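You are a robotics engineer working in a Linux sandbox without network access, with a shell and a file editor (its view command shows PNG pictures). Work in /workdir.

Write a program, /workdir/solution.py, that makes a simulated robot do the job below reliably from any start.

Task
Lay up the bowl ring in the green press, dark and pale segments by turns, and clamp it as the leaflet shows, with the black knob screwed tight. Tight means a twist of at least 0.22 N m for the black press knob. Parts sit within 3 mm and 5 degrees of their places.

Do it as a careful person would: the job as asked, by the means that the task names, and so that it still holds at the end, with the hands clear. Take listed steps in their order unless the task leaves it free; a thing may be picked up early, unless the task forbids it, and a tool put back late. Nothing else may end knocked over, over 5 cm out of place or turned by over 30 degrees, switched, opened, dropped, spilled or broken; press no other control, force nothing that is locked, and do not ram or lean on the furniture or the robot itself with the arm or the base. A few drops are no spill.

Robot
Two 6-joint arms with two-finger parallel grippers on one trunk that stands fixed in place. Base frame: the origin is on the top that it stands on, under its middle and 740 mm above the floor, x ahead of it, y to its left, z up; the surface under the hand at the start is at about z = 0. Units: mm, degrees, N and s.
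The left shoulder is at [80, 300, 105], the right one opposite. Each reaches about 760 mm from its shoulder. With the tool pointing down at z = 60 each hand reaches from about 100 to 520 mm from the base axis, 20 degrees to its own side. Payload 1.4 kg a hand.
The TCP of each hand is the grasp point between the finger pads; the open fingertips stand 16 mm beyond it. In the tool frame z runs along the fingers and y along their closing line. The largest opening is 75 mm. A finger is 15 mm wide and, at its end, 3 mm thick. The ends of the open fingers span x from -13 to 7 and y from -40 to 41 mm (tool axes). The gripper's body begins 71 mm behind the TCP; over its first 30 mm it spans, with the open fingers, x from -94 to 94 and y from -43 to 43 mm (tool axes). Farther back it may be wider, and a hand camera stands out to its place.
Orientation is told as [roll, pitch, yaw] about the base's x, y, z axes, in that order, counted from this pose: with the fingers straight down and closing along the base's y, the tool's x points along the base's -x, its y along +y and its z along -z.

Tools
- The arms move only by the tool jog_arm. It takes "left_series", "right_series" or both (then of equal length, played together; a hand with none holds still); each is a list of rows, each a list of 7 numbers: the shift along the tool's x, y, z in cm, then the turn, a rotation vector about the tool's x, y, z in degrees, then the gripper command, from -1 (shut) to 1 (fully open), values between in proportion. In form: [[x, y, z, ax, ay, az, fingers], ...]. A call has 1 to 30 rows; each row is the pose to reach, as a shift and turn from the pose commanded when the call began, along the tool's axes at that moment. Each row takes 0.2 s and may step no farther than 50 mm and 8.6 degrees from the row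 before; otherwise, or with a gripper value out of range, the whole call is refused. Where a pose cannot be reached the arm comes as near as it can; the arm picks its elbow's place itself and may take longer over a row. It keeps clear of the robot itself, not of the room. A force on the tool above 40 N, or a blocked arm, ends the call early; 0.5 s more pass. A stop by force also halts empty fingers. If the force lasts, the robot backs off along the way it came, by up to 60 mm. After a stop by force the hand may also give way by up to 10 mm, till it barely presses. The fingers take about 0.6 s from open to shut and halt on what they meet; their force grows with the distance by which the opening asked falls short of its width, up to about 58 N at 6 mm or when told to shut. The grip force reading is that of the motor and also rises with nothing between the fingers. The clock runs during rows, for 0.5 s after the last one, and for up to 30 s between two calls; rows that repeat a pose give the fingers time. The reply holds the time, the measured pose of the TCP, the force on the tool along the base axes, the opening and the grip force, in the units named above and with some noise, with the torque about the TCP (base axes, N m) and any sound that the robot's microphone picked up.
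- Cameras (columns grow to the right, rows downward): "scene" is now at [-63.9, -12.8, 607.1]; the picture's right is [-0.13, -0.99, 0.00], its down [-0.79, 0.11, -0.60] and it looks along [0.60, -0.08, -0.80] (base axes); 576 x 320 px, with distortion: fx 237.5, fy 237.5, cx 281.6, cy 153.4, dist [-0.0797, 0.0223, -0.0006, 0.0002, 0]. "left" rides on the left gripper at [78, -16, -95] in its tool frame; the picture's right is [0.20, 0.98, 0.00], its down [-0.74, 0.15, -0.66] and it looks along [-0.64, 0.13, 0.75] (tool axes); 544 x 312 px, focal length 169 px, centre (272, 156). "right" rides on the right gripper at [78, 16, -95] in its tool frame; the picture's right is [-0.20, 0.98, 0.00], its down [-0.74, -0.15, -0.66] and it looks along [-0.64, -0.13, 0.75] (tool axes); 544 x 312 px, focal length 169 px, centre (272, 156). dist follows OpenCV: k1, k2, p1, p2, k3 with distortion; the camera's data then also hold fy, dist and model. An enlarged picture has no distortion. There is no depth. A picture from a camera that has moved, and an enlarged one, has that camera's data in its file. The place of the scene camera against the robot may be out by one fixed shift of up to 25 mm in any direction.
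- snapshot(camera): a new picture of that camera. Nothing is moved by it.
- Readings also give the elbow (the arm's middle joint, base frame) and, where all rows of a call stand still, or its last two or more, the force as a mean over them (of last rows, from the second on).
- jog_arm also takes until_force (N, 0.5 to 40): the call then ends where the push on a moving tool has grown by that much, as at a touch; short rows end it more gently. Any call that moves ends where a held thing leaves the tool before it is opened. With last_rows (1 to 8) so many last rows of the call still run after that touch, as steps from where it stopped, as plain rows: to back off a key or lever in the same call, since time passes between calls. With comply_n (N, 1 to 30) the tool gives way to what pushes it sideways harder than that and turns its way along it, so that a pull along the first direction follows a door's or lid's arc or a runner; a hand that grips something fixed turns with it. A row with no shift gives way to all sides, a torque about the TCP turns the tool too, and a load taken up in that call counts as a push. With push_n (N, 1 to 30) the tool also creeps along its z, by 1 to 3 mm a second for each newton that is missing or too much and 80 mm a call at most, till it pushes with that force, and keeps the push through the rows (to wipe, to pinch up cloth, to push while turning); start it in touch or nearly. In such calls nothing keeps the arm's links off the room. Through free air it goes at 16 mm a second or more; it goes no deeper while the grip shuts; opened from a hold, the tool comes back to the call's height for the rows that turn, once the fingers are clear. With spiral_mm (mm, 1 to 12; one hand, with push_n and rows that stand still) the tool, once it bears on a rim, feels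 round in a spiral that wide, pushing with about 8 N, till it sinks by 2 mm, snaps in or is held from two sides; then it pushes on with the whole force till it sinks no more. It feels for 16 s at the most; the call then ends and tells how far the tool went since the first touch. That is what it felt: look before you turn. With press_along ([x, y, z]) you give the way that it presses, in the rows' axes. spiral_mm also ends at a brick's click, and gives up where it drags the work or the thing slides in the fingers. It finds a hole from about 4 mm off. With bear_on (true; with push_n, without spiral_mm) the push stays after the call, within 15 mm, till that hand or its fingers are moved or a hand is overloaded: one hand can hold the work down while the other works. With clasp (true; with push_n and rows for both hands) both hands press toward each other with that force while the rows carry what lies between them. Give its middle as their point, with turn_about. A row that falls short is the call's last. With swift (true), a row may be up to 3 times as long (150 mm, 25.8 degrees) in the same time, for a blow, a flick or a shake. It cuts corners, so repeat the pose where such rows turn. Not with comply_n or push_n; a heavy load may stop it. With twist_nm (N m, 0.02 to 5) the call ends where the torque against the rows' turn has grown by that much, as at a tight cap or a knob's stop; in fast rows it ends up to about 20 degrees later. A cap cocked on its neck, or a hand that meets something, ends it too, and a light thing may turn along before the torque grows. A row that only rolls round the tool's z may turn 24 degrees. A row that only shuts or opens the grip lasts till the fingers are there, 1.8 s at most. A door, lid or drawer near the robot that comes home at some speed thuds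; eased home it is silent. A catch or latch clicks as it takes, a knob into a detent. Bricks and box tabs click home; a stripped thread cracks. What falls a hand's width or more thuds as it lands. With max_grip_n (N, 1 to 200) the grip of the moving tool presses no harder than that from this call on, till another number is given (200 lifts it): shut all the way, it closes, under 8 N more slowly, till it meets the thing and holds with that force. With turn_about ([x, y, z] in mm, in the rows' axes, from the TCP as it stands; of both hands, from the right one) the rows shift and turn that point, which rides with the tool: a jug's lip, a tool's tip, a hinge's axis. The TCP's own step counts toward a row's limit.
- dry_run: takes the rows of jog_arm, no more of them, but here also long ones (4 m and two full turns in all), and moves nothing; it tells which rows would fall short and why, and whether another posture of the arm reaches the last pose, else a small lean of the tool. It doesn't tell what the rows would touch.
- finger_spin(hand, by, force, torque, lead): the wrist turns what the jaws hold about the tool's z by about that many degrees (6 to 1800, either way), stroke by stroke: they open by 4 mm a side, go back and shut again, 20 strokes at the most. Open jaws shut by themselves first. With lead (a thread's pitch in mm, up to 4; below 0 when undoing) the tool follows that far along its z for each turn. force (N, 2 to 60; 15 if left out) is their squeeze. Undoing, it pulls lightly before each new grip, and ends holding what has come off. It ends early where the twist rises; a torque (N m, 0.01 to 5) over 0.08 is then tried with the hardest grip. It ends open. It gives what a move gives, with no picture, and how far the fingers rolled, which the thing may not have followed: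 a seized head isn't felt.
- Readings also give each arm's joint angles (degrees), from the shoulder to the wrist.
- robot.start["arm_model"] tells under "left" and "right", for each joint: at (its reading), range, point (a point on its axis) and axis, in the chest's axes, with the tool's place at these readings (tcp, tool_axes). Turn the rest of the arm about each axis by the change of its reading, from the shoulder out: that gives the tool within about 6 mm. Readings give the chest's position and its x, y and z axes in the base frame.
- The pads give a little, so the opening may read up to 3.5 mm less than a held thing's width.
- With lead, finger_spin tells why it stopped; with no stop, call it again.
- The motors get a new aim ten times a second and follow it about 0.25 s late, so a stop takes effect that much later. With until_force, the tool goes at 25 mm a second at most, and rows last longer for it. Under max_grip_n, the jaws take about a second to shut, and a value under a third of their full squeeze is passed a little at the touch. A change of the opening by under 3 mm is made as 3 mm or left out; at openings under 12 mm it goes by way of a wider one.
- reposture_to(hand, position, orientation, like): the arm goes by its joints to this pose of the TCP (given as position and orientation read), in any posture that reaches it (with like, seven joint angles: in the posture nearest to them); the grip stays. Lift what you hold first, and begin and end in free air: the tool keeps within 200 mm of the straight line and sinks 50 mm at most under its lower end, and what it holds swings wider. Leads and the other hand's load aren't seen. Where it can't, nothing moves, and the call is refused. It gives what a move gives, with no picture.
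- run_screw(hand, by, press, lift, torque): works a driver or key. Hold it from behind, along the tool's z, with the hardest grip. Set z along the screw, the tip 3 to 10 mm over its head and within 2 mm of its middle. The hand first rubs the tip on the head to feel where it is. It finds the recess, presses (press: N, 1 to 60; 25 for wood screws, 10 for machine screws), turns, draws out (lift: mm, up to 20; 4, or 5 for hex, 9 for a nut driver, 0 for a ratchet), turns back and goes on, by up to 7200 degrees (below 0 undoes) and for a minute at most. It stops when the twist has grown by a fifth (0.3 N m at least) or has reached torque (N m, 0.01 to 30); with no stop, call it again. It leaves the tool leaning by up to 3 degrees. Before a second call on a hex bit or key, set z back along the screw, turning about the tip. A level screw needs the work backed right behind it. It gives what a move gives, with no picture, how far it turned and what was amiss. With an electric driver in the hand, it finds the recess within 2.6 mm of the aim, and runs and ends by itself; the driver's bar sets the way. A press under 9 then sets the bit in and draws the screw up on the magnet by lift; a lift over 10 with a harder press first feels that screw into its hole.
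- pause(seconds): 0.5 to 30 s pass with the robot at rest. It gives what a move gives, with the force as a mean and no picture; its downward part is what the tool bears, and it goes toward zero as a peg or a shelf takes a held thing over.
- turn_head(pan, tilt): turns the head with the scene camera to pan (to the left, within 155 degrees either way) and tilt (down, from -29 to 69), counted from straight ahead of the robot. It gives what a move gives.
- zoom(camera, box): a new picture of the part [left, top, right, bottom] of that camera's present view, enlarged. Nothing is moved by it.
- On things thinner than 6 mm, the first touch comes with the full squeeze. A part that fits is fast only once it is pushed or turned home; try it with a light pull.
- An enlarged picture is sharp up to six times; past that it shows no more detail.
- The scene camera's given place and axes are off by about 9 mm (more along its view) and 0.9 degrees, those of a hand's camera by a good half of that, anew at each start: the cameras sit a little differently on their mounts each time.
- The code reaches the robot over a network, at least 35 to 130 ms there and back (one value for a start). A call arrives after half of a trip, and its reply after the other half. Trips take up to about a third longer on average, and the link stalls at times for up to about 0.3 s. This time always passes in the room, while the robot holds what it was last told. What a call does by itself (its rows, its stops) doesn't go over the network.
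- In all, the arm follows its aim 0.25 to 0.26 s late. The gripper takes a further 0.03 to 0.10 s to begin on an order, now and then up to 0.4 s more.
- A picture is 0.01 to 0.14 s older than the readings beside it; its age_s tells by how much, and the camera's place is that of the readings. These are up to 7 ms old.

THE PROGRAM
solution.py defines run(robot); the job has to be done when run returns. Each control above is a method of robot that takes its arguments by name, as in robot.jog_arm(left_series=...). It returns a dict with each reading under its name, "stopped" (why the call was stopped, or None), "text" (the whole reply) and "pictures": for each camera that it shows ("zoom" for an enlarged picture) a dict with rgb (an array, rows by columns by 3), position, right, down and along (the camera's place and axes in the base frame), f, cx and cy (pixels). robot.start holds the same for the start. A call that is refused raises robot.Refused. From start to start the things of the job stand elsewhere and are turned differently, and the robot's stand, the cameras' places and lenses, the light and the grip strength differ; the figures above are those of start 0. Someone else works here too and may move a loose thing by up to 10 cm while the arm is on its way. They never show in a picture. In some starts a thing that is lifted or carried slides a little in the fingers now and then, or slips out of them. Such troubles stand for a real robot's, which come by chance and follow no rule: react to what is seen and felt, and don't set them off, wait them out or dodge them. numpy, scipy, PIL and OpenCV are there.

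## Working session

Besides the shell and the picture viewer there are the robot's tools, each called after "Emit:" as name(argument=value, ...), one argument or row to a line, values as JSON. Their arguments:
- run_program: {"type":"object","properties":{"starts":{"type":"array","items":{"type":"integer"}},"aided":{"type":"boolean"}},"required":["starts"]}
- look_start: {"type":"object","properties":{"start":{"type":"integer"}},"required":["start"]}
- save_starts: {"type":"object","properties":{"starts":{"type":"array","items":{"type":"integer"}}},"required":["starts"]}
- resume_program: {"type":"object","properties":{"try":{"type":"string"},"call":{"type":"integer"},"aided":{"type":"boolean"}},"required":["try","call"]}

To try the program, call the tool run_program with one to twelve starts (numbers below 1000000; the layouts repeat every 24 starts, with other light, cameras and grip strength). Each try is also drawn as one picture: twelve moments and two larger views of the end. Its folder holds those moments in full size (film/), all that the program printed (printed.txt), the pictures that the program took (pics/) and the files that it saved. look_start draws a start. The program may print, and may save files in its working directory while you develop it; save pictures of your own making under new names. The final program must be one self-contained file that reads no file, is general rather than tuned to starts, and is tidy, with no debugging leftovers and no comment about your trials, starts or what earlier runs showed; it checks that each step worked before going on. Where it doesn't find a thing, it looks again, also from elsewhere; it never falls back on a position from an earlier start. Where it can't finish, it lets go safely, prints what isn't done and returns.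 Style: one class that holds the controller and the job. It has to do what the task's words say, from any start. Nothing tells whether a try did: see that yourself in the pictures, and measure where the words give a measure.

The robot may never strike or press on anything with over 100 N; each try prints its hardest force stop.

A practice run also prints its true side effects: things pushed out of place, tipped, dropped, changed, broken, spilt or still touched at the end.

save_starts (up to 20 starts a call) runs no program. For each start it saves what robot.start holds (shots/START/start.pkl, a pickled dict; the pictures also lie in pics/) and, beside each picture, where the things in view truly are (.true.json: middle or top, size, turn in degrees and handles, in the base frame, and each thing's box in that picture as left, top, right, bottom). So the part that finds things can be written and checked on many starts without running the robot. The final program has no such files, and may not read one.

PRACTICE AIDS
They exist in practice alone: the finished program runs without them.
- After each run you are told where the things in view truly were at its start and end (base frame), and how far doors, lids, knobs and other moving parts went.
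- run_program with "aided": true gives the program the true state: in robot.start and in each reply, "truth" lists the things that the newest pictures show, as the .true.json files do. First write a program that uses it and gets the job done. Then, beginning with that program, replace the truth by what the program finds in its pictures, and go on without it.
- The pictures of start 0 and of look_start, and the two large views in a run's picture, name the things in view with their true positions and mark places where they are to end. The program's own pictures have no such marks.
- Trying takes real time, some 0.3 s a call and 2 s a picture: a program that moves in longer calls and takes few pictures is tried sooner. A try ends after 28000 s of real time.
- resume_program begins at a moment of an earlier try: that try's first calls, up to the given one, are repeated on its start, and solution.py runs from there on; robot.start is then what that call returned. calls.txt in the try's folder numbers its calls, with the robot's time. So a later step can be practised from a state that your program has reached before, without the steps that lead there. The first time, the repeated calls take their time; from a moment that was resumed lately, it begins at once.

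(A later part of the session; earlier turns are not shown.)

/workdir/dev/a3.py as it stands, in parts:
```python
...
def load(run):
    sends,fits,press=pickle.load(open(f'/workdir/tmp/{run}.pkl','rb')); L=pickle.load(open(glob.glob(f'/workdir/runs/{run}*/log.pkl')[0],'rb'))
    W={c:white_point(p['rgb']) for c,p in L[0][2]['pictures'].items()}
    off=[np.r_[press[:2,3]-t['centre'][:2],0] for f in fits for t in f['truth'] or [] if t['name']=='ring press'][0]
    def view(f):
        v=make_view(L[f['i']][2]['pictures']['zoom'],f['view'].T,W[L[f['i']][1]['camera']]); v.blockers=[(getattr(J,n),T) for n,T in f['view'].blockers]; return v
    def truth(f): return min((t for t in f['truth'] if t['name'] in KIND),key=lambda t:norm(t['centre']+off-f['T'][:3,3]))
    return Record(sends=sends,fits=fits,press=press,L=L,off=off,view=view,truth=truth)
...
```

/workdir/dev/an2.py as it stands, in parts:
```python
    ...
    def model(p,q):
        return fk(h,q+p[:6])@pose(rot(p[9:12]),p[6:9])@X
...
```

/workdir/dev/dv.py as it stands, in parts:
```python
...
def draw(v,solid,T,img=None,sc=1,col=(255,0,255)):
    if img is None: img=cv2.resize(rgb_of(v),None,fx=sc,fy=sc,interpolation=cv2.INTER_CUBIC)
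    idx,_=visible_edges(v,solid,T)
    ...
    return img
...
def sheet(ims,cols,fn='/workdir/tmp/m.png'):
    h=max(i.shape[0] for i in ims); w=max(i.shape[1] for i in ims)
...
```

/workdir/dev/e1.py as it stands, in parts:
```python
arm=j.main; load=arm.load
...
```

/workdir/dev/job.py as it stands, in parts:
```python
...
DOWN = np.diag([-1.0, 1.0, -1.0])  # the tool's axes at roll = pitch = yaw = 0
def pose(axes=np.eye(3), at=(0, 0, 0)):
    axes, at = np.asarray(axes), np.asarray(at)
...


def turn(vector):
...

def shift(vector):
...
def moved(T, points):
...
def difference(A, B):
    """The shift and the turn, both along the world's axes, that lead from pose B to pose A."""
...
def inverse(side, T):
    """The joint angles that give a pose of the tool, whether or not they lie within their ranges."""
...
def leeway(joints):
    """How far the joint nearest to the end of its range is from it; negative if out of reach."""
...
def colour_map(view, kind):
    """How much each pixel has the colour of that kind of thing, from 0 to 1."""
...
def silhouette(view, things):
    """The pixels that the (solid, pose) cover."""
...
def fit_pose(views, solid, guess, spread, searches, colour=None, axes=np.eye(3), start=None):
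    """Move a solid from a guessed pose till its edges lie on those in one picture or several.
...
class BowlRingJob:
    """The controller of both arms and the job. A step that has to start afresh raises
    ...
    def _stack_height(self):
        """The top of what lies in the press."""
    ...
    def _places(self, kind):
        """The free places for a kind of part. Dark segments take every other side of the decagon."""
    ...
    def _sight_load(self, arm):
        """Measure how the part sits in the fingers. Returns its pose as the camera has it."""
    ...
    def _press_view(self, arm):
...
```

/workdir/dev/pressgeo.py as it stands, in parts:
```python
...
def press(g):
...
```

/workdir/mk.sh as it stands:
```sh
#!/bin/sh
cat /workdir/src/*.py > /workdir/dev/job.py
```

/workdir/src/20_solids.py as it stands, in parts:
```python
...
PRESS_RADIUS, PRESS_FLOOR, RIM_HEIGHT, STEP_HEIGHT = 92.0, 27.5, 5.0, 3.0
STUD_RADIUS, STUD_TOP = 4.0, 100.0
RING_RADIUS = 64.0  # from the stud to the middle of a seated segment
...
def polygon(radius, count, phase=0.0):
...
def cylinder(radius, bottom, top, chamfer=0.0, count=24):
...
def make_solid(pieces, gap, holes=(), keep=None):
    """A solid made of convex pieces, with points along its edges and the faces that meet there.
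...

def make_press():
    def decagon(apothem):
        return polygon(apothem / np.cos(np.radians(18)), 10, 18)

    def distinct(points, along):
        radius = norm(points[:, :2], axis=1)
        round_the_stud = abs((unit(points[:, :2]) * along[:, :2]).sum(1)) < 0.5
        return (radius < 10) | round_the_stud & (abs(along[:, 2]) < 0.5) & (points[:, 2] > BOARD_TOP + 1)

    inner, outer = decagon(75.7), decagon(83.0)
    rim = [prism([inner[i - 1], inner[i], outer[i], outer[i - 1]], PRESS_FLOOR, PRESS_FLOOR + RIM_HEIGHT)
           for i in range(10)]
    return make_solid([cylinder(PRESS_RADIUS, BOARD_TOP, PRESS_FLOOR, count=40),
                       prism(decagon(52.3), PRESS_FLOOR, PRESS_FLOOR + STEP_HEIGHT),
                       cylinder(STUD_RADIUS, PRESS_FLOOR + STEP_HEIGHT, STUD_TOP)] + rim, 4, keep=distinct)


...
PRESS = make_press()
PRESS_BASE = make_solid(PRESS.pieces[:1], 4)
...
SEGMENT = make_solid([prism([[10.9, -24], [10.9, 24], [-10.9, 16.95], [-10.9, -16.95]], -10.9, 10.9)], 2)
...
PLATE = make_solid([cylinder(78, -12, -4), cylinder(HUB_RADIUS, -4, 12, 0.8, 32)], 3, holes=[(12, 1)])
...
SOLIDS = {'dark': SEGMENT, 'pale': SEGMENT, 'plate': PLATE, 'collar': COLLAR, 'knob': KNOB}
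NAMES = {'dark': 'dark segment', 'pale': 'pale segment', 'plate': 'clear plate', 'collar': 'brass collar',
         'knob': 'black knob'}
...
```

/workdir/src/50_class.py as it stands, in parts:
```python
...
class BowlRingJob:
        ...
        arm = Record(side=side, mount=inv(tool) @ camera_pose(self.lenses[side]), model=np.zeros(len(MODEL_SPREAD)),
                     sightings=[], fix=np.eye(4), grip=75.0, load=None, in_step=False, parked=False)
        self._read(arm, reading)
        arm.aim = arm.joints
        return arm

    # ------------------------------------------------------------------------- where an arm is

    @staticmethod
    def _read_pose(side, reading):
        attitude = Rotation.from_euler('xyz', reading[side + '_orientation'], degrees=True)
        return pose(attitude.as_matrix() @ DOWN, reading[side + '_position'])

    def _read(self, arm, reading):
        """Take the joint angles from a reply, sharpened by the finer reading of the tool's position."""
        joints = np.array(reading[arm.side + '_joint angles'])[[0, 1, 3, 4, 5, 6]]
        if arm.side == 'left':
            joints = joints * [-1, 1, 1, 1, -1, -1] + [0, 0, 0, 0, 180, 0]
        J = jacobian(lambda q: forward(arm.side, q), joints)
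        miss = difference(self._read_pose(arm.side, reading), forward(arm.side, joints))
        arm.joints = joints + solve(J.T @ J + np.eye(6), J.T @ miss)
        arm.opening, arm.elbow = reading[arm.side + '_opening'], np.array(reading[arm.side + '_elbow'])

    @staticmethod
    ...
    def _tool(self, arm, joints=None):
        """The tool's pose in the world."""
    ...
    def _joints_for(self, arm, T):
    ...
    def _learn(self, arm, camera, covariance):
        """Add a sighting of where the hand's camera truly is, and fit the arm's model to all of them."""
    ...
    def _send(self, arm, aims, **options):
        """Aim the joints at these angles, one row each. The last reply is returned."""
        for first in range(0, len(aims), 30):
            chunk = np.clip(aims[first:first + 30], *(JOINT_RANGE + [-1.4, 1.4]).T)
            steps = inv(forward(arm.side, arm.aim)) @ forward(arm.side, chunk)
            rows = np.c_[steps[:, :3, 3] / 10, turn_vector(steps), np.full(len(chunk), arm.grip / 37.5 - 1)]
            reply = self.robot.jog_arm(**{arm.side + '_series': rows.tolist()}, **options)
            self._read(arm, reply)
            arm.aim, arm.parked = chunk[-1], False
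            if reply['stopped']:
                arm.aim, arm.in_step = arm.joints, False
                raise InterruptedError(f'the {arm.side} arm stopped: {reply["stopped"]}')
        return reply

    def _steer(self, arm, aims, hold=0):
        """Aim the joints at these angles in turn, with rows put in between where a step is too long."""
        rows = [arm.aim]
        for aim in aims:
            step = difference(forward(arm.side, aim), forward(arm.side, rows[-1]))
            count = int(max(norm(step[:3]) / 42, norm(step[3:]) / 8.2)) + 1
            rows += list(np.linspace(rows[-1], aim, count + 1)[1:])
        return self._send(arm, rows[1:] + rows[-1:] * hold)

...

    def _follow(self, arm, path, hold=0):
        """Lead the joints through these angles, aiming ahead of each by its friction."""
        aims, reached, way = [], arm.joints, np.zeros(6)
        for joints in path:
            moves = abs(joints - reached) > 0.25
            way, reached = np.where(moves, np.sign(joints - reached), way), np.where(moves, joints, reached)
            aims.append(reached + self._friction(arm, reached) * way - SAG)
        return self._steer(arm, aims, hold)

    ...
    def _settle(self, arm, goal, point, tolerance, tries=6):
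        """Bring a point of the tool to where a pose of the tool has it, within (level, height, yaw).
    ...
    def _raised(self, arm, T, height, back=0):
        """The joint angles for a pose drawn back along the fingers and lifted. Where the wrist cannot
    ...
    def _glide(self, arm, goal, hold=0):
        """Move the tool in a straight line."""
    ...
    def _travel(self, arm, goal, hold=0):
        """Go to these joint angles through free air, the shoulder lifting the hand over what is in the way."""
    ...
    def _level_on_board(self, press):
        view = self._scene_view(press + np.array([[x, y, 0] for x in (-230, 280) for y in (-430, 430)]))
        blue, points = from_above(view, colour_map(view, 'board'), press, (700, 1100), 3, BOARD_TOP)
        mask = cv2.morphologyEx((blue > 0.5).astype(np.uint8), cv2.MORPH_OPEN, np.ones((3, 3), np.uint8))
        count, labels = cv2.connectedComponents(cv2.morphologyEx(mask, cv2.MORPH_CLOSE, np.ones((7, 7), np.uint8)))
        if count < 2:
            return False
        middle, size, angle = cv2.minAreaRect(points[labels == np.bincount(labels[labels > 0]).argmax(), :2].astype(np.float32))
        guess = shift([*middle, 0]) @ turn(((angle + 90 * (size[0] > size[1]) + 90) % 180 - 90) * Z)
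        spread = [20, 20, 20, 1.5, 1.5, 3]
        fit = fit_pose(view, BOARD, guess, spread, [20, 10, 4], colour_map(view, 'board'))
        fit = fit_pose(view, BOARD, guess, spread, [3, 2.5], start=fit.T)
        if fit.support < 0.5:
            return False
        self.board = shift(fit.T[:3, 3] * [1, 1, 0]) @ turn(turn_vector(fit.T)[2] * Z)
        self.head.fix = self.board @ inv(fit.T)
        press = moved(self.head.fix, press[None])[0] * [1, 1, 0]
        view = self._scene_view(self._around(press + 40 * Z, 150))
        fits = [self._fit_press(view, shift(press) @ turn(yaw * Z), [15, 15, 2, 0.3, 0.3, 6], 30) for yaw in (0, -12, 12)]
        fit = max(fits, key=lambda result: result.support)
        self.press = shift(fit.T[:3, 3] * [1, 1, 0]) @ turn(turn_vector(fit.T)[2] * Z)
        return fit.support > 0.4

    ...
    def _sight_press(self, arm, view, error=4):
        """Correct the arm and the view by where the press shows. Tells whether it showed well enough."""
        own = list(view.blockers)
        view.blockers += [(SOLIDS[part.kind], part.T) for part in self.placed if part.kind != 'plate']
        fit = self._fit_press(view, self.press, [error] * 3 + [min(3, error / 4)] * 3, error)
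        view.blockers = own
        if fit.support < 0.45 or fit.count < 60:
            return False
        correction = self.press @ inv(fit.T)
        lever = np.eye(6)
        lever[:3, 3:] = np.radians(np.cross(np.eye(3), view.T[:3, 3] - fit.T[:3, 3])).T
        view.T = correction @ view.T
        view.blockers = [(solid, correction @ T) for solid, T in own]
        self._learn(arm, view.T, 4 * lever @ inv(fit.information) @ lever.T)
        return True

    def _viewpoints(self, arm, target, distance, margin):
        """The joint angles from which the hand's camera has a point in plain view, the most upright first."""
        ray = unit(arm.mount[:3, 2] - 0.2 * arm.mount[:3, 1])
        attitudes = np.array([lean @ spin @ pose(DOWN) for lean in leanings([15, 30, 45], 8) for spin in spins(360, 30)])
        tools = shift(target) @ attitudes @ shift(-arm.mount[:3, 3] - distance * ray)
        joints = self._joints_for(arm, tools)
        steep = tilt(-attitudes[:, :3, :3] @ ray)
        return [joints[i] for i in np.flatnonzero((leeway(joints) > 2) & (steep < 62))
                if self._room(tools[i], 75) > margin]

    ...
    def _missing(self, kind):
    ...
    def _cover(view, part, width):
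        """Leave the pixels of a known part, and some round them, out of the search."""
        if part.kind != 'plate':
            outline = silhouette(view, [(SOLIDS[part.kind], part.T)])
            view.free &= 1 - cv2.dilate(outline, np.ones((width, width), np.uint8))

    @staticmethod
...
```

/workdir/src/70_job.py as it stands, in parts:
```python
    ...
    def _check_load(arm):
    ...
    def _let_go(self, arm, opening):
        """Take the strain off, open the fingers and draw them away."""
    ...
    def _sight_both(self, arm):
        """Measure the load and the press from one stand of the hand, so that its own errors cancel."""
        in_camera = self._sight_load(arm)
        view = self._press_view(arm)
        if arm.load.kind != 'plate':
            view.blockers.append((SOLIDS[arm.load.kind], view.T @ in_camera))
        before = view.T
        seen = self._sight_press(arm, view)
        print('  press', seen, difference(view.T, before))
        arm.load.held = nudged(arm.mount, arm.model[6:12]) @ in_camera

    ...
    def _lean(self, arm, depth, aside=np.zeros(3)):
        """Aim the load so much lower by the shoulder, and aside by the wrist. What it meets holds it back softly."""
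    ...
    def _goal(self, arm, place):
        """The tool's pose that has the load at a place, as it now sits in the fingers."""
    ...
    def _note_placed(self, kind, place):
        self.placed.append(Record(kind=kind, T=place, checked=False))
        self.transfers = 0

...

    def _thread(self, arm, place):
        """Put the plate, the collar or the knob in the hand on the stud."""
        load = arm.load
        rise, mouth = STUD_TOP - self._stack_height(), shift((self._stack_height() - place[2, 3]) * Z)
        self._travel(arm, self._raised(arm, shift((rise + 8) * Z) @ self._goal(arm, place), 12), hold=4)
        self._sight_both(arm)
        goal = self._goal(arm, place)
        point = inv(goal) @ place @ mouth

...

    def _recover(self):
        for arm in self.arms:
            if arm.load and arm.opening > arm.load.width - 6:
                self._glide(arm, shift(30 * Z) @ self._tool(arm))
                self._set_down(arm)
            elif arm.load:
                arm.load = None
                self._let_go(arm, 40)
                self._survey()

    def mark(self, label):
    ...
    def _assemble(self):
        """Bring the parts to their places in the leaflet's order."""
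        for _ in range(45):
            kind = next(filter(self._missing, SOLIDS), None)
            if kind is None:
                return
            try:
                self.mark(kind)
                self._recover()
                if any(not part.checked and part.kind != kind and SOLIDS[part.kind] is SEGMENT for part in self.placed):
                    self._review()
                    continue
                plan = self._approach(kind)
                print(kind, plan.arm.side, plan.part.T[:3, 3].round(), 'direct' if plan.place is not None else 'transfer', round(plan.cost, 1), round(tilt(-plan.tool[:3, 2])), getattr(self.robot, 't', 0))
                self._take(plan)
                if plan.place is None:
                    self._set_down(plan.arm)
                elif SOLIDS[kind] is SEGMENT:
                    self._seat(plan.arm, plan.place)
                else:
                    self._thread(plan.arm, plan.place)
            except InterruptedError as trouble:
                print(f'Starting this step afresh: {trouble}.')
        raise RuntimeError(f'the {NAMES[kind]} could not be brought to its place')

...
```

```bash
cd /workdir; grep -v "^open\|^back" runs/015_start4/out.txt | cut -c1-200 | sed 's/(\[370.0, -220.0\], -90.0)//'
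```

```text
start t 706.1 q [ 19.4  17.8  87.4  77.3  87.9 -54. ] F [-2.9, -0.9, 1.0] M [0.04, -0.67, 0.03] op 38.8 z 103.0 (([370.0, -220.0, 102.0], -45.0, 0), ) None
[[  19.7    7.6  100.2   73.9   87.9 -113.6]
 [  13.5   19.1   86.    74.2   88.2    0.2]
 [   7.     8.2   99.6   72.5   90.3  106.2]]
stroke 0 t 710.7 q [11.2 18.3 86.6 73.8 88.8 18.3] F [6.2, 1.8, 3.2] M [-0.08, 0.46, 0.08] op 38.8 z 102.9 (([370.0, -220.0, 102.0], -124.0, 0), ) None
stroke 0 t 713.8 q [  6.9   8.1  99.4  72.5  90.4 104.7] F [3.7, 1.7, 3.2] M [-0.47, 0.11, 0.08] op 38.8 z 102.6 (([370.0, -220.0, 102.0], 145.0, 0), ) None
    [-3.8 -1.2  0.2 -0.3  0.8 -0.7]
shut t 722.7 q [ 19.2  14.7  91.4  74.6  87.8 -61. ] F [0.9, -0.5, -0.7] M [-0.03, -0.06, 0.02] op 38.8 z 102.4 (([370.0, -220.0, 102.0], 144.0, 0), ) None
stroke 1 t 726.1 q [11.3 18.4 86.7 74.4 89.  19.2] F [4.7, 1.6, 3.2] M [-0.05, 0.1, 0.08] op 38.8 z 102.1 (([370.0, -220.0, 101.0], 56.0, 0), ) None
stroke 1 t 729.1 q [  7.    8.1  99.6  71.9  89.8 104.2] F [4.0, 4.0, 1.8] M [-0.49, 0.02, 0.07] op 38.8 z 101.8 (([370.0, -220.0, 101.0], -34.0, 0), ) None
    [-1.8 -0.7 -0.  -0.   0.7 -0.7]
shut t 738.1 q [ 19.1  15.   91.3  74.6  87.5 -61.1] F [-1.0, -0.2, -0.8] M [0.05, 0.0, 0.04] op 39.0 z 101.2 (([370.0, -220.0, 101.0], -35.0, 0), ) None
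stroke 2 t 741.1 q [11.3 18.5 86.8 74.2 88.6 18.1] F [4.4, 0.8, 3.1] M [0.17, -0.09, 0.1] op 39.0 z 101.1 (([370.0, -220.0, 101.0], -122.0, 0), ) None
stroke 2 t 744.1 q [  7.    8.3  99.6  71.9  90.  103.8] F [2.4, 3.8, 2.0] M [-0.43, -0.43, 0.06] op 39.0 z 100.7 (([370.0, -220.0, 101.0], 148.0, 0), ) None
    [-1.4 -0.3 -0.3 -0.1  0.8 -0.8]
shut t 753.1 q [ 19.3  15.2  91.6  74.4  87.6 -61.1] F [-2.2, -1.1, -0.1] M [0.14, 0.23, 0.06] op 39.2 z 99.0 (([370.0, -220.0, 101.0], 146.0, 0), ) None
stroke 3 t 756.1 q [11.2 18.6 87.3 73.8 88.4 18.3] F [4.7, 1.5, 2.1] M [0.1, -0.05, 0.11] op 39.2 z 98.8 (([370.0, -220.0, 100.0], 59.0, 0), ) None
stroke 3 t 759.1 q [  6.9   8.2 100.3  71.2  89.8 103.8] F [2.5, 3.5, -0.4] M [-0.33, -0.27, 0.07] op 39.0 z 98.6 (([370.0, -220.0, 100.0], -31.0, 0), ) None
    [-3.6 -1.6 -0.4 -0.2  0.8 -0.9]
shut t 768.1 q [ 19.2  14.7  92.4  73.5  87.7 -61.1] F [1.2, 0.0, -0.1] M [0.0, 0.03, 0.05] op 39.5 z 97.9 (([370.0, -220.0, 100.0], -33.0, 0), ) None
stroke 4 t 771.1 q [11.3 18.4 87.7 73.4 88.7 18.3] F [4.2, 0.9, 4.1] M [0.04, 0.07, 0.09] op 39.5 z 97.8 (([370.0, -220.0, 100.0], -120.0, 0), ) None
stroke 4 t 774.1 q [  7.    8.3 100.5  71.   89.8 103.8] F [2.9, 4.2, 0.7] M [-0.34, -0.3, 0.07] op 39.5 z 97.2 (([370.0, -220.0, 99.0], 150.0, 0), ) None
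    [-2.9 -1.1 -0.3 -0.2  0.7 -0.9]
shut t 783.1 q [ 19.2  14.9  92.5  73.4  87.6 -61.2] F [0.6, 0.1, 1.2] M [0.07, 0.21, 0.04] op 39.8 z 96.4 (([370.0, -220.0, 99.0], 149.0, 0), ) None
stroke 5 t 786.1 q [11.2 18.5 87.9 73.2 88.5 18.2] F [4.0, 0.8, 2.6] M [0.02, 0.01, 0.07] op 39.8 z 96.2 (([370.0, -220.0, 99.0], 61.0, 0), ) None
stroke 5 t 789.1 q [  7.    8.3 100.7  70.7  89.7 103.7] F [1.7, 3.3, -0.1] M [-0.36, -0.49, 0.1] op 39.5 z 96.2 (([370.0, -220.0, 99.0], -29.0, 0), ) None
    [-2.6 -0.7  0.2 -0.2  0.8 -0.8]
shut t 798.2 q [ 19.3  15.   92.4  73.4  87.6 -60.9] F [1.9, -0.5, -0.1] M [0.08, 0.15, 0.01] op 40.0 z 96.1 (([370.0, -220.0, 99.0], -30.0, 0), ) None
stroke 6 t 801.6 q [11.2 18.3 88.2 72.7 88.7 19. ] F [3.5, 1.0, 2.5] M [-0.06, 0.11, 0.11] op 40.0 z 95.9 (([370.0, -220.0, 98.0], -118.0, 0), ) None
stroke 6 t 804.6 q [  7.    8.3 100.8  70.6  90.  104.1] F [2.7, 3.4, 1.3] M [-0.23, -0.01, 0.09] op 40.0 z 95.3 (([370.0, -220.0, 98.0], 152.0, 0), ) None
    [-4.  -1.2 -0.4 -0.3  1.1 -0.8]
shut t 814.1 q [ 19.3  14.9  92.9  73.1  87.8 -60.9] F [0.4, -0.2, -0.3] M [-0.01, -0.03, 0.03] op 40.2 z 94.8 (([370.0, -220.0, 98.0], 151.0, 0), ) None
stroke 7 t 817.1 q [11.3 18.6 88.2 72.9 88.6 18.2] F [2.0, 0.6, 2.5] M [0.03, -0.1, 0.07] op 40.2 z 94.6 (([370.0, -220.0, 98.0], 64.0, 0), ) None
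stroke 7 t 820.1 q [  7.    8.4 101.1  70.3  89.8 103.8] F [2.2, 3.4, 0.3] M [-0.34, -0.4, 0.05] op 40.2 z 94.1 (([370.0, -220.0, 97.0], -26.0, 0), ) None
    [-1.4 -0.2  0.2 -0.2  0.7 -0.8]
shut t 829.1 q [ 19.4  15.2  92.7  73.1  87.6 -60.8] F [-0.5, -1.4, -0.1] M [0.05, 0.03, 0.04] op 40.8 z 94.0 (([370.0, -220.0, 97.0], -27.0, 0), ) None
stroke 8 t 832.1 q [11.3 18.5 88.5 72.3 88.7 18.4] F [5.1, 1.3, 3.1] M [0.01, 0.32, 0.06] op 40.5 z 93.4 (([370.0, -220.0, 97.0], -114.0, 0), ) None
stroke 8 t 835.1 q [  6.9   8.3 101.3  70.1  89.9 104. ] F [2.6, 2.7, 2.0] M [-0.32, -0.12, 0.05] op 40.5 z 93.4 (([370.0, -220.0, 97.0], 156.0, 0), ) None
    [-2.1 -0.6 -0.2 -0.1  0.8 -0.8]
shut t 844.1 q [ 19.2  15.2  93.   72.8  87.5 -61. ] F [-0.2, -1.2, -0.4] M [0.05, 0.15, 0.05] op 41.0 z 93.0 (([370.0, -220.0, 97.0], 154.0, 0), ) None
stroke 9 t 847.5 q [11.3 18.6 88.6 72.2 88.6 18.3] F [5.2, 0.1, 2.8] M [0.06, 0.23, 0.08] op 40.8 z 92.7 (([370.0, -220.0, 96.0], 67.0, 0), ) None
stroke 9 t 850.5 q [  7.    8.5 101.4  70.   90.  104. ] F [2.9, 3.7, 0.0] M [-0.3, -0.22, 0.05] op 40.8 z 92.2 (([370.0, -220.0, 96.0], -23.0, 0), ) None
    [-2.4 -0.1 -0.2 -0.2  0.7 -0.7]
shut t 859.5 q [ 19.4  15.1  93.5  72.3  87.7 -60.9] F [-1.9, -0.3, 0.0] M [-0.12, -0.55, 0.06] op 41.2 z 91.1 (([370.0, -220.0, 96.0], -24.0, 0), ) None
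stroke 10 t 862.5 q [11.3 18.8 88.7 72.  88.8 18.4] F [3.5, 0.9, 1.7] M [0.02, 0.07, 0.06] op 41.2 z 90.9 (([370.0, -220.0, 96.0], -111.0, 0), ) None
stroke 10 t 865.5 q [  6.9   8.6 101.6  69.8  90.  104.1] F [3.3, 2.7, 1.7] M [-0.27, -0.05, 0.06] op 41.2 z 90.5 (([370.0, -220.0, 96.0], 158.0, 0), ) None
    [-2.4  0.5 -0.2 -0.2  0.9 -0.7]
shut t 874.5 q [ 19.5  15.3  93.6  72.1  87.6 -60.8] F [0.1, -1.0, -0.1] M [0.05, -0.04, 0.07] op 41.5 z 89.8 (([370.0, -220.0, 96.0], 157.0, 0), ) None
stroke 11 t 878.0 q [11.1 18.8 89.  71.6 88.6 18.9] F [3.9, 0.4, 2.9] M [0.28, -0.18, 0.07] op 41.5 z 89.5 (([370.0, -220.0, 95.0], 70.0, 0), ) None
stroke 11 t 881.2 q [  7.    8.4 102.1  69.4  90.3 105.1] F [3.5, 3.1, 0.8] M [-0.22, -0.17, 0.1] op 41.5 z 89.3 (([370.0, -220.0, 95.0], -21.0, 0), ) None
    [-1.4 -0.5 -0.2 -0.3  0.7 -0.7]
shut t 890.2 q [ 19.3  15.4  93.7  72.1  87.6 -61. ] F [-0.8, -0.5, -0.3] M [0.0, -0.06, 0.03] op 41.8 z 88.7 (([370.0, -220.0, 95.0], -21.0, 0), ) None
stop t 894.0 q [13.6 19.1 88.9 71.6 88.4 -0. ] F [-0.1, 0.8, 0.0] M [-0.13, 0.03, -0.13] op 41.8 z 88.4 (([370.0, -220.0, 95.0], -88.0, 0), ) stopped in row 10 (right hand): th
t: 894.0
left_position: [199.7, 540.1, 254.5]
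left_orientation: [0.0, -29.7, 59.7]
left_ft_force: [0.2, -0.3, -1.0]
left_wrist_torque: [0.0, 0.0, 0.0]
left_opening: 75.0
left_finger_force: 0.1
left_joint angles: [-59.9, -9.8, 0.0, 85.1, 75.0, 89.9, -0.2]
left_elbow: [48.0, 278.0, 365.2]
right_position: [365.8, -221.3, 95.4]
right_orientation: [1.6, -0.4, 13.6]
right_ft_force: [-0.1, 0.8, 0.0]
right_wrist_torque: [-0.13, 0.03, -0.13]
right_opening: 41.8
right_finger_force: 50.7
right_joint angles: [13.6, 19.1, 0.0, 88.8, 71.6, 88.4, 0.0]
right_elbow: [164.0, -275.1, 354.0]
right joints allow a turn about the tool's z of: [120.0, -120.0]
chest position: [0.0, -0.0, 104.8]
chest axes: [[1.0, 0.0, 0.0], [0.0, 1.0, 0.0], [0.0, 0.0, 1.0]]
head pan, tilt: [-26.4, 51.9]
stopped in row 10 (right hand): the torque grew by the amount asked; the commanded pose is now the measured one
END stopped
```

```bash
cd /workdir
python3 - <<'E'
import re
p='/workdir/src/20_solids.py'; s=open(p).read()
s=s.replace('''def make_press():
''','''def make_press(contents=()):
    """The press, with the convex pieces that lie in it. Only its edges round the stud are used."""
''')
s=s.replace('''                       cylinder(STUD_RADIUS, PRESS_FLOOR + STEP_HEIGHT, STUD_TOP)] + rim, 4, keep=distinct)''',
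'''                       cylinder(STUD_RADIUS, PRESS_FLOOR + STEP_HEIGHT, THREAD_TOP),
                       cylinder(STUD_RADIUS - 1, THREAD_TOP, STUD_TOP), *rim, *contents], 4, keep=distinct)''')
s=s.replace("STUD_RADIUS, STUD_TOP = 4.0, 100.0","STUD_RADIUS, THREAD_TOP, STUD_TOP, THREAD_PITCH = 4.0, 91.5, 100.0, 1.25")
open(p,'w').write(s)
E
./mk.sh; cat > dev/v2.py <<'E'
from dv import *
import glob,copy
sys.modules['job']=J
class One:
    def __init__(s,L,i): s.L=L; s.i=i
    def zoom(s,**k): s.i+=1; return s.L[s.i][2]
ims=[]
for run in ('014_start4','014_start0','014_start12'):
    O=pickle.load(open(f'/workdir/tmp/both_{run}.pkl','rb')); L=pickle.load(open(glob.glob(f'/workdir/runs/{run}*/log.pkl')[0],'rb'))
    for o in O:
        j=BowlRingJob.__new__(BowlRingJob); j.__dict__.update(copy.deepcopy(o['before'])); j.robot=One(L,o['i']); arm=j.main
        import io,contextlib
        with contextlib.redirect_stdout(io.StringIO()): cam=j._sight_load(arm)
        v=j._press_view(arm)
        k=arm.load.kind; S=SOLIDS[k]
        if k=='plate': S=make_solid(S.pieces[1:],3)
        v.blockers.append((S,v.T@cam))
        t0=time.time(); M=make_press([moved(inv(j.press)@p.T,SOLIDS[p.kind].pieces[-1]) for p in j.placed]); t1=time.time()
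        mm=v.f/norm(j.press[:3,3]-v.T[:3,3])
        f=fit_pose(v,M,j.press,[4]*3+[1]*3,[3*mm,1.5*mm,2.5,2.5])
        t=[t for t in o['truth'] if k in t['name']][0]; p=[t for t in o['truth'] if t['name']=='ring press'][0]; tr=np.array(t['centre'])-[*p['centre'][:2],0]
        est=(j.press@inv(f.T)@v.T@cam)[:3,3]-j.press[:3,3]; old=(o['tool']@o['held'])[:3,3]-o['press'][:3,3]
        print(o['i'],k,round(f.support,2),f.count,'new',est-tr,'old',old-tr,difference(f.T,j.press),round(t1-t0,2),round(time.time()-t1,2))
        if o['i'] in (315,341,479,303): ims.append(draw(v,M,f.T,sc=1.5)[:, 120:700])
sheet(ims,2)
E
cd dev; OMP_NUM_THREADS=1 python3 v2.py
```

```text
315 plate 0.72 571 new [-0.25  0.61 -0.31] old [-0.3   0.88  0.16] [-0.42  0.26 -0.01  0.18  0.17  0.23] 0.07 0.04
341 collar 0.71 569 new [-0.38  1.03  0.84] old [-2.12  4.44  1.15] [ 1.13 -0.58  0.36  0.55  0.1   0.16] 0.08 0.04
368 collar 0.73 610 new [-0.42  0.33  0.59] old [-0.36  0.13  1.09] [ 0.43 -1.79  0.18  0.08  0.07 -0.05] 0.08 0.04
396 collar 0.74 585 new [0.1  0.41 1.06] old [ 0.3  -0.08  1.66] [ 0.33 -1.51  0.03  0.04  0.11  0.22] 0.08 0.04
427 collar 0.74 615 new [0.08 0.09 0.88] old [ 0.15 -0.45  1.31] [ 0.24 -1.47  0.05  0.13  0.15  0.26] 0.08 0.04
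458 collar 0.73 594 new [ 0.06 -0.03  0.66] old [ 0.36 -0.55  1.28] [ 0.34 -1.18  0.12  0.07  0.13  0.28] 0.07 0.04
479 knob 0.76 620 new [-0.04  0.62  0.15] old [-0.08  0.49  1.06] [-0.44  0.25  0.39  0.31 -0.09  0.28] 0.08 0.05
334 plate 0.66 540 new [ 0.38  0.41 -0.22] old [0.04 0.88 0.49] [ 0.13 -0.02  0.54 -0.02  0.    0.35] 0.07 0.04
365 plate 0.68 519 new [ 0.    0.46 -0.3 ] old [-0.27  0.83  0.52] [-0.19 -1.03  0.49  0.03  0.09  0.05] 0.07 0.04
393 collar 0.69 594 new [-0.15  0.03  0.76] old [-0.51 -0.2   1.44] [ 1.59 -1.96  0.54  0.16 -0.25  0.16] 0.09 0.04
418 knob 0.67 632 new [0.89 1.62 0.44] old [1.75 0.11 1.25] [-0.42 -0.56 -0.17  0.38 -0.35  0.36] 0.09 0.05
303 plate 0.59 552 new [-0.25  1.02  0.24] old [-0.66 -0.    1.49] [-0.36  0.64  0.3   0.5   0.05  0.22] 0.07 0.04
341 plate 0.59 557 new [-0.74  1.16 -0.12] old [-0.77  0.69  1.05] [-0.68  0.34  0.38  0.19  0.23  0.12] 0.07 0.04
363 collar 0.7 591 new [0.01 0.15 0.27] old [-0.02  0.37  0.79] [ 0.31  0.4   0.62  0.1  -0.06  0.22] 0.09 0.05
```

View /workdir/tmp/m.png

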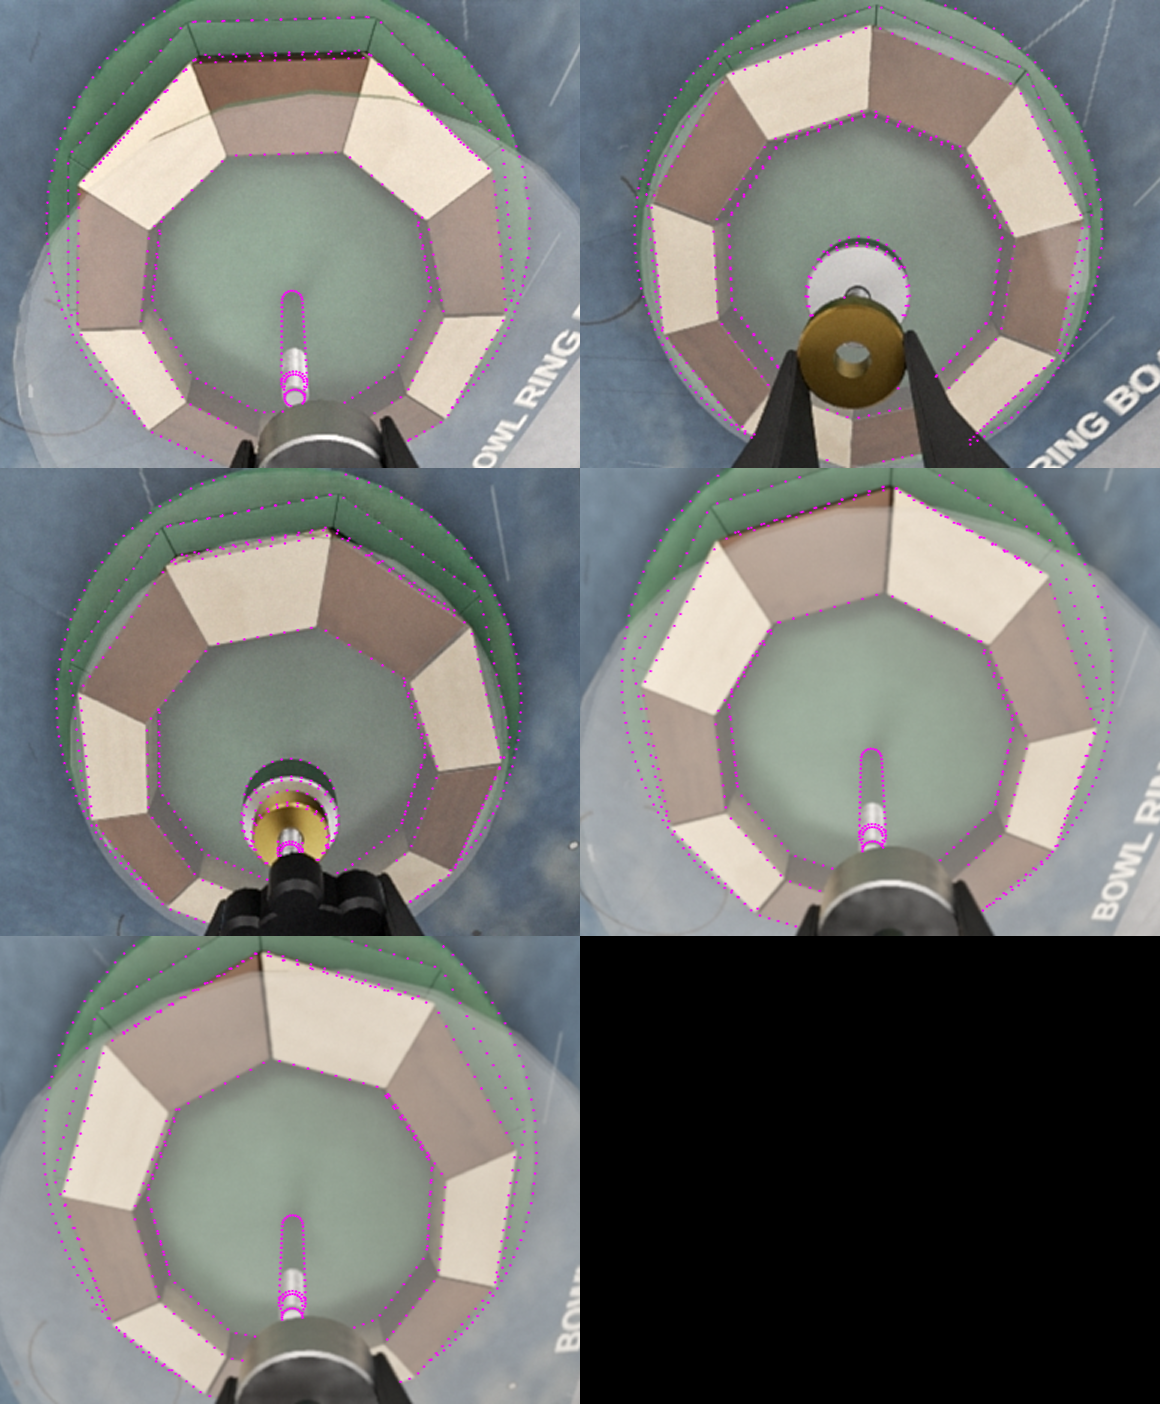

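```bash
cd /workdir/dev && cat > t10.py <<'E'
from dv import *
for side,p in (('left',(420,130)),('right',(420,-220)),('right',(320,-220))):
  for z in (122,110,104,98):
    T=np.array([shift([*p,z])@turn(-a*Z)@pose(DOWN) for a in range(0,360,20)]); Q=inverse(side,T); Q=Q[np.argsort(Q[:,5])]; Q=Q[abs(Q[:,5])<120]
    if z==122: print(side,p,'J6',Q[:,5].round())
    print('   z',z,'J4',Q[:,3].round(1))
import glob
for f in sorted(glob.glob('/workdir/runs/01[134]*/state_*.pkl')):
    if not any(k in f for k in('plate_3','plate_2')): continue
    d=pickle.load(open(f,'rb')); print(f[14:],d['main'].model.round(1))
E
python3 t10.py 2>&1 | awk '!/runs|start/ || !seen[substr($1,1,11)]++'
```

```text
left (420, 130) J6 [-120.  -99.  -79.  -60.  -41.  -23.   -5.   13.   31.   50.   69.   88.  109.]
   z 122 J4 [79.4 81.  83.  85.2 87.5 89.4 90.4 90.1 88.6 86.5 84.1 82.  80.2]
   z 110 J4 [76.6 78.2 80.1 82.2 84.3 86.1 86.9 86.6 85.3 83.4 81.2 79.1 77.4]
   z 104 J4 [75.3 76.8 78.7 80.8 82.8 84.5 85.3 85.  83.8 81.9 79.8 77.7 76. ]
   z 98 J4 [73.9 75.4 77.3 79.3 81.3 82.9 83.7 83.5 82.3 80.4 78.3 76.4 74.7]
right (420, -220) J6 [-101.  -81.  -61.  -43.  -25.   -7.   11.   29.   47.   66.   86.  106.]
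   z 122 J4 [78.  79.3 80.8 82.4 83.6 84.2 84.1 83.3 82.  80.4 78.9 77.7]
   z 110 J4 [75.2 76.5 78.  79.5 80.7 81.3 81.2 80.4 79.1 77.6 76.2 74.9]
   z 104 J4 [73.9 75.2 76.7 78.1 79.2 79.8 79.7 79.  77.7 76.3 74.8 73.6]
   z 98 J4 [72.5 73.8 75.3 76.7 77.8 78.4 78.3 77.6 76.4 74.9 73.5 72.3]
right (320, -220) J6 [-114.  -94.  -74.  -55.  -37.  -20.   -2.   15.   32.   50.   68.   88.  108.]
   z 122 J4 [74.9 74.7 74.7 74.9 75.2 75.4 75.5 75.5 75.3 75.  74.8 74.7 74.8]
   z 110 J4 [72.2 72.  72.  72.2 72.5 72.7 72.8 72.8 72.5 72.3 72.  72.  72.1]
   z 104 J4 [70.8 70.6 70.6 70.8 71.1 71.4 71.5 71.4 71.2 70.9 70.7 70.6 70.7]
   z 98 J4 [69.4 69.2 69.3 69.5 69.8 70.  70.1 70.1 69.8 69.6 69.3 69.2 69.3]
014_start0/state_onplate_346.pkl [ 0.6 -0.4  0.1 -0.3  2.7 -0.  -0.7 -4.2  2.6 -0.3  0.1  0.2 -2.3 13.1  0.3 -0. ]
014_start12/state_onplate_315.pkl [ 0.4 -0.3  0.8  3.4  1.2 -2.8 -1.1 -0.6  2.7  0.2  0.6 -0.1 21.7 18.7 -0.   0.1]
014_start4/state_onplate_326.pkl [ 0.2 -0.2 -0.1 -0.4  0.8 -2.2  4.1 -1.9 -0.6  0.2  0.3  0.1  9.7 -3.1  0.1 -0. ]
```

```bash
cd /workdir && python3 - <<'E'
import re
p='/workdir/src/50_class.py'; s=open(p).read()
def rep(a,b,cnt=1):
    global s
    assert s.count(a)>=1,a
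    s=s.replace(a,b) if cnt==0 else s.replace(a,b,cnt)
rep('''            if reply['stopped']:
                arm.aim, arm.in_step = arm.joints, False
                raise InterruptedError(f'the {arm.side} arm stopped: {reply["stopped"]}')
''','''            if reply['stopped']:
                arm.aim, arm.in_step = arm.joints, 'twist_nm' in options and 'torque grew' in reply['stopped']
                if arm.in_step:
                    break
                raise InterruptedError(f'the {arm.side} arm stopped: {reply["stopped"]}')
''')
rep("def _steer(self, arm, aims, hold=0):","def _steer(self, arm, aims, hold=0, **options):")
rep("return self._send(arm, rows[1:] + rows[-1:] * hold)","return self._send(arm, rows[1:] + rows[-1:] * hold, **options)")
rep("def _follow(self, arm, path, hold=0):","def _follow(self, arm, path, hold=0, **options):")
rep("return self._steer(arm, aims, hold)","return self._steer(arm, aims, hold, **options)")
rep('''        fits = [self._fit_press(view, shift(press) @ turn(yaw * Z), [15, 15, 2, 0.3, 0.3, 6], 30) for yaw in (0, -12, 12)]''',
'''        fits = [self._fit_press(view, shift(press) @ turn(yaw * Z), [15, 15, 2, 0.3, 0.3, 6], 30) for yaw in (0, -12, 12)]''')
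rep('''    @staticmethod
    def _fit_press(view, guess, spread, error):
        """Fit the press to a picture in which it may be off by `error` mm: its green outline, then its edges."""
        mm = view.f / norm(guess[:3, 3] - view.T[:3, 3])
        searches = [search * mm for search in (40, 20, 8, 3) if search < 2 * error]
        start = fit_pose(view, PRESS_BASE, guess, spread, searches, colour_map(view, 'press')).T
        return fit_pose(view, PRESS, guess, spread, [max(3, 3 * mm), max(3, 1.5 * mm), 2.5], start=start)
''','''    def _fit_press(self, view, guess, spread, error):
        """Fit the press, with what is known to sit in it, to a picture in which it may be off by
        `error` mm: first its green outline, then its edges."""
        mm = view.f / norm(guess[:3, 3] - view.T[:3, 3])
        contents = [moved(inv(self.press) @ part.T, SOLIDS[part.kind].pieces[-1]) for part in self.placed if part.checked]
        searches = [search * mm for search in (40, 20, 8, 3) if search < 2 * error and (error > 4 or len(contents) < 10)]
        start = fit_pose(view, PRESS_BASE, guess, spread, searches, colour_map(view, 'press')).T
        return fit_pose(view, make_press(contents), guess, spread, [max(3, 3 * mm), max(3, 1.5 * mm), 2.5, 2.5], start=start)
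''')
rep("view.blockers += [(SOLIDS[part.kind], part.T) for part in self.placed if part.kind != 'plate']\n        fit = self._fit_press",
    "view.blockers += [(SOLIDS[part.kind], part.T) for part in self.placed if part.kind != 'plate']\n        fit = self._fit_press")
open(p,'w').write(s)
E
grep -n "blockers" src/50_class.py | head -20
```

```text
281:        view.blockers = [(FINGER, self._tool(arm) @ finger) for finger in finger_poses(arm.opening)]
283:        view.free = 1 - cv2.dilate(silhouette(view, view.blockers), np.ones((width, width), np.uint8))
346:        own = list(view.blockers)
347:        view.blockers += [(SOLIDS[part.kind], part.T) for part in self.placed if part.kind != 'plate']
349:        view.blockers = own
356:        view.blockers = [(solid, correction @ T) for solid, T in own]
439:        view.blockers += [(BOARD, self.board @ shift(-Z))]
441:            view.blockers += [(PRESS, self.press)] + [(SOLIDS[part.kind], part.T) for part in self.placed if part.kind != 'plate']
```

```bash
cd /workdir && cat > dev/ed.py <<'E'
class F:
    def __init__(s,name): s.p='/workdir/src/'+name; s.s=open(s.p).read()
    def rep(s,a,b,cnt=1):
        assert s.s.count(a)>=1,a
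        assert cnt!=1 or s.s.count(a)==1,('many',a)
        s.s=s.s.replace(a,b); return s
    def between(s,a,b,new):
        i=s.s.index(a); k=s.s.index(b,i); s.s=s.s[:i]+new+s.s[k:]; return s
    def save(s): open(s.p,'w').write(s.s)
E
cd dev && python3 - <<'E'
from ed import F
f=F('20_solids.py')
f.rep("NAMES = {","OPAQUE = SOLIDS | {'plate': make_solid(PLATE.pieces[1:], 3)}  # what of each part hides other things\nNAMES = {").save()
f=F('50_class.py')
f.between("    def _fit_press(self","    def _viewpoints",'''    def _fit_press(self, view, guess, spread, error):
        """Fit the press to a picture in which it may be off by `error` mm: its green outline, then its edges.

        Once the ring is laid and hides much of the press, the edges of what lies in it count too.
        """
        mm = view.f / norm(guess[:3, 3] - view.T[:3, 3])
        laid = not self._missing('pale') and all(part.checked for part in self.placed)
        contents = [(OPAQUE[part.kind], part.T) for part in self.placed]
        if laid:
            press = make_press([moved(inv(self.press) @ T, piece) for solid, T in contents for piece in solid.pieces])
        else:
            press, view = PRESS, Record(**vars(view) | {'blockers': view.blockers + contents})
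        searches = [search * mm for search in (40, 20, 8, 3) if 4 * laid < search < 2 * error]
        start = fit_pose(view, PRESS_BASE, guess, spread, searches, colour_map(view, 'press')).T
        return fit_pose(view, press, guess, spread, [max(3, 3 * mm), max(3, 1.5 * mm), 2.5, 2.5], start=start)

    def _sight_press(self, arm, view, error=4):
        """Correct the arm and the view by where the press shows. Tells whether it showed well enough."""
        fit = self._fit_press(view, self.press, [error] * 3 + [min(3, error / 4)] * 3, error)
        if fit.support < 0.45 or fit.count < 60:
            return False
        correction = self.press @ inv(fit.T)
        lever = np.eye(6)
        lever[:3, 3:] = np.radians(np.cross(np.eye(3), view.T[:3, 3] - fit.T[:3, 3])).T
        view.T = correction @ view.T
        view.blockers = [(solid, correction @ T) for solid, T in view.blockers]
        self._learn(arm, view.T, 4 * lever @ inv(fit.information) @ lever.T)
        return True

''')
f.rep('''        if part.kind != 'plate':
            outline = silhouette(view, [(SOLIDS[part.kind], part.T)])
            view.free &= 1 - cv2.dilate(outline, np.ones((width, width), np.uint8))
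''','''        outline = silhouette(view, [(OPAQUE[part.kind], part.T)])
        view.free &= 1 - cv2.dilate(outline, np.ones((width, width), np.uint8))
''')
f.rep("[(SOLIDS[part.kind], part.T) for part in self.placed if part.kind != 'plate']","[(OPAQUE[part.kind], part.T) for part in self.placed]")
f.save()
f=F('70_job.py')
f.rep('''        if arm.load.kind != 'plate':
            view.blockers.append((SOLIDS[arm.load.kind], view.T @ in_camera))
''','''        view.blockers.append((OPAQUE[arm.load.kind], view.T @ in_camera))
''')
f.rep('''        self.placed.append(Record(kind=kind, T=place, checked=False))''','''        self.placed.append(Record(kind=kind, T=place, checked=SOLIDS[kind] is not SEGMENT))''')
f.rep('''any(not part.checked and part.kind != kind and SOLIDS[part.kind] is SEGMENT for part in self.placed)''','''any(not part.checked and part.kind != kind for part in self.placed)''')
f.between("    def _thread(self","    def _recover",'''    def _find_stud(self, arm, place):
        """Set the hole of the part in the hand on the stud's tip. Returns the pose in which it is to end.

        The joints have more play than the hole has round the tip, so the last word is the camera's.
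        """
        load, top = arm.load, self._stack_height()
        self._travel(arm, self._raised(arm, shift((STUD_TOP + 8 - top) * Z) @ self._goal(arm, place), 12), hold=4)
        self._sight_both(arm)
        seat = self._goal(arm, place) @ load.held
        mouth = inv(seat) @ shift([*place[:2, 3], top])

        def miss():
            return (self._tool(arm) @ load.held @ mouth)[:3, 3] - [*place[:2, 3], STUD_TOP]

        self._glide(arm, shift((STUD_TOP + 5 - top) * Z) @ seat @ inv(load.held), hold=1)
        for aside in np.vstack([[0, 0], [0, 0], polygon(1.4, 4), polygon(2.4, 6, 30)]):
            for _ in range(4):
                above = shift([*aside, STUD_TOP + 4 - top]) @ seat @ inv(load.held)
                self._settle(arm, above, load.held @ mouth, (0.4, 2, 5), tries=5)
                before = miss()
                self._sight_both(arm)
                print('    aimed', aside, before, miss())
                if norm(miss()[:2] - aside) < 0.7:
                    break
            self._lean(arm, miss()[2] + 7)
            print('    leaned', miss())
            if miss()[2] < -2.5:
                return seat
            self._lean(arm, -4)
        raise InterruptedError(f'the {NAMES[load.kind]} did not find the stud')

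    def _thread(self, arm, place):
        """Slide the plate or the collar in the hand down the stud."""
        load, seat = arm.load, self._find_stud(arm, place)
        for depth in (1, 6, 12):
            self._glide(arm, shift(-depth * Z) @ seat @ inv(load.held), hold=1)
            self._lean(arm, 5)
            self._check_load(arm)
            print('    lowered', difference(self._tool(arm) @ load.held, seat))
            if (self._tool(arm) @ load.held)[2, 3] < seat[2, 3] + 6:
                break
        else:
            self._glide(arm, shift((STUD_TOP + 8 - self._stack_height()) * Z) @ seat @ inv(load.held))
            raise InterruptedError(f'the {NAMES[load.kind]} does not slide down the stud')
        self._let_go(arm, load.width + 16)
        self._note_placed(load.kind, place)
        self._glide(arm, shift(25 * Z) @ self._tool(arm))

    def _swing(self, arm, knob, held, way):
        """The joint angles that turn the hand round the stud from a pose of the knob, in steps of
        7.5 degrees and as far as they go: clockwise for way 1."""
        joints = self._joints_for(arm, knob @ turn(np.outer(-way * 7.5 * np.arange(1, 33), Z)) @ inv(held))
        return joints[np.cumprod(leeway(joints) > -1, dtype=bool)]

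    def _screw(self, arm, place):
        """Put the knob in the hand on the stud and screw it down, stroke by stroke, till it is tight."""
        def knob(height):
            T = self._tool(arm) @ held
            return shift([*place[:2, 3], height]) @ turn(np.degrees(np.arctan2(T[1, 0], T[0, 0])) * Z)

        self._find_stud(arm, place)
        self.mark('onknob')
        held, turned = arm.load.held, 0
        raise RuntimeError('knob')

''')
f.rep('''                else:
                    self._thread(plan.arm, plan.place)''','''                elif kind == 'knob':
                    self._screw(plan.arm, plan.place)
                else:
                    self._thread(plan.arm, plan.place)''')
f.save()
E
cd .. && ./mk.sh && cat > dev/e2.py <<'E'
arm=j.main; load=arm.load; held=load.held
for p in j.placed: p.checked=True
place=j._places('knob')[0]; top=j._stack_height()
def tr():
    t=[t for t in R.truth if 'knob' in t['name']]; p=[t for t in R.truth if t['name']=='ring press']
    return (t[0]['centre'],t[0]['yaw'],t[0]['tilt']) if t else None
j._lean(arm,-14); j._sight_both(arm)
seat=j._goal(arm,place)@load.held; mouth=inv(seat)@shift([*place[:2,3],top])
def miss(): return (j._tool(arm)@load.held@mouth)[:3,3]-[*place[:2,3],STUD_TOP]
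for aside in np.vstack([[0,0],polygon(1.2,6),polygon(2.0,6,30),polygon(2.8,4)]):
    for _ in range(4):
        above=shift([*aside,STUD_TOP+4-top])@seat@inv(load.held)
        j._settle(arm,above,load.held@mouth,(0.4,2,5),tries=5); before=miss(); j._sight_both(arm)
        print('AIM',aside,before,miss(),tr())
        if norm(miss()[:2]-aside)<0.7: break
    m=miss(); j._lean(arm,m[2]+7); print('RES',m,miss(),tr(),R.t)
    j._lean(arm,miss()[2]-4)
E
echo '{"state":"/workdir/runs/014_start4/state_onknob_488.pkl","code":"/workdir/dev/e2.py"}' > dev/cfg.json
```

```text
(no output)
```

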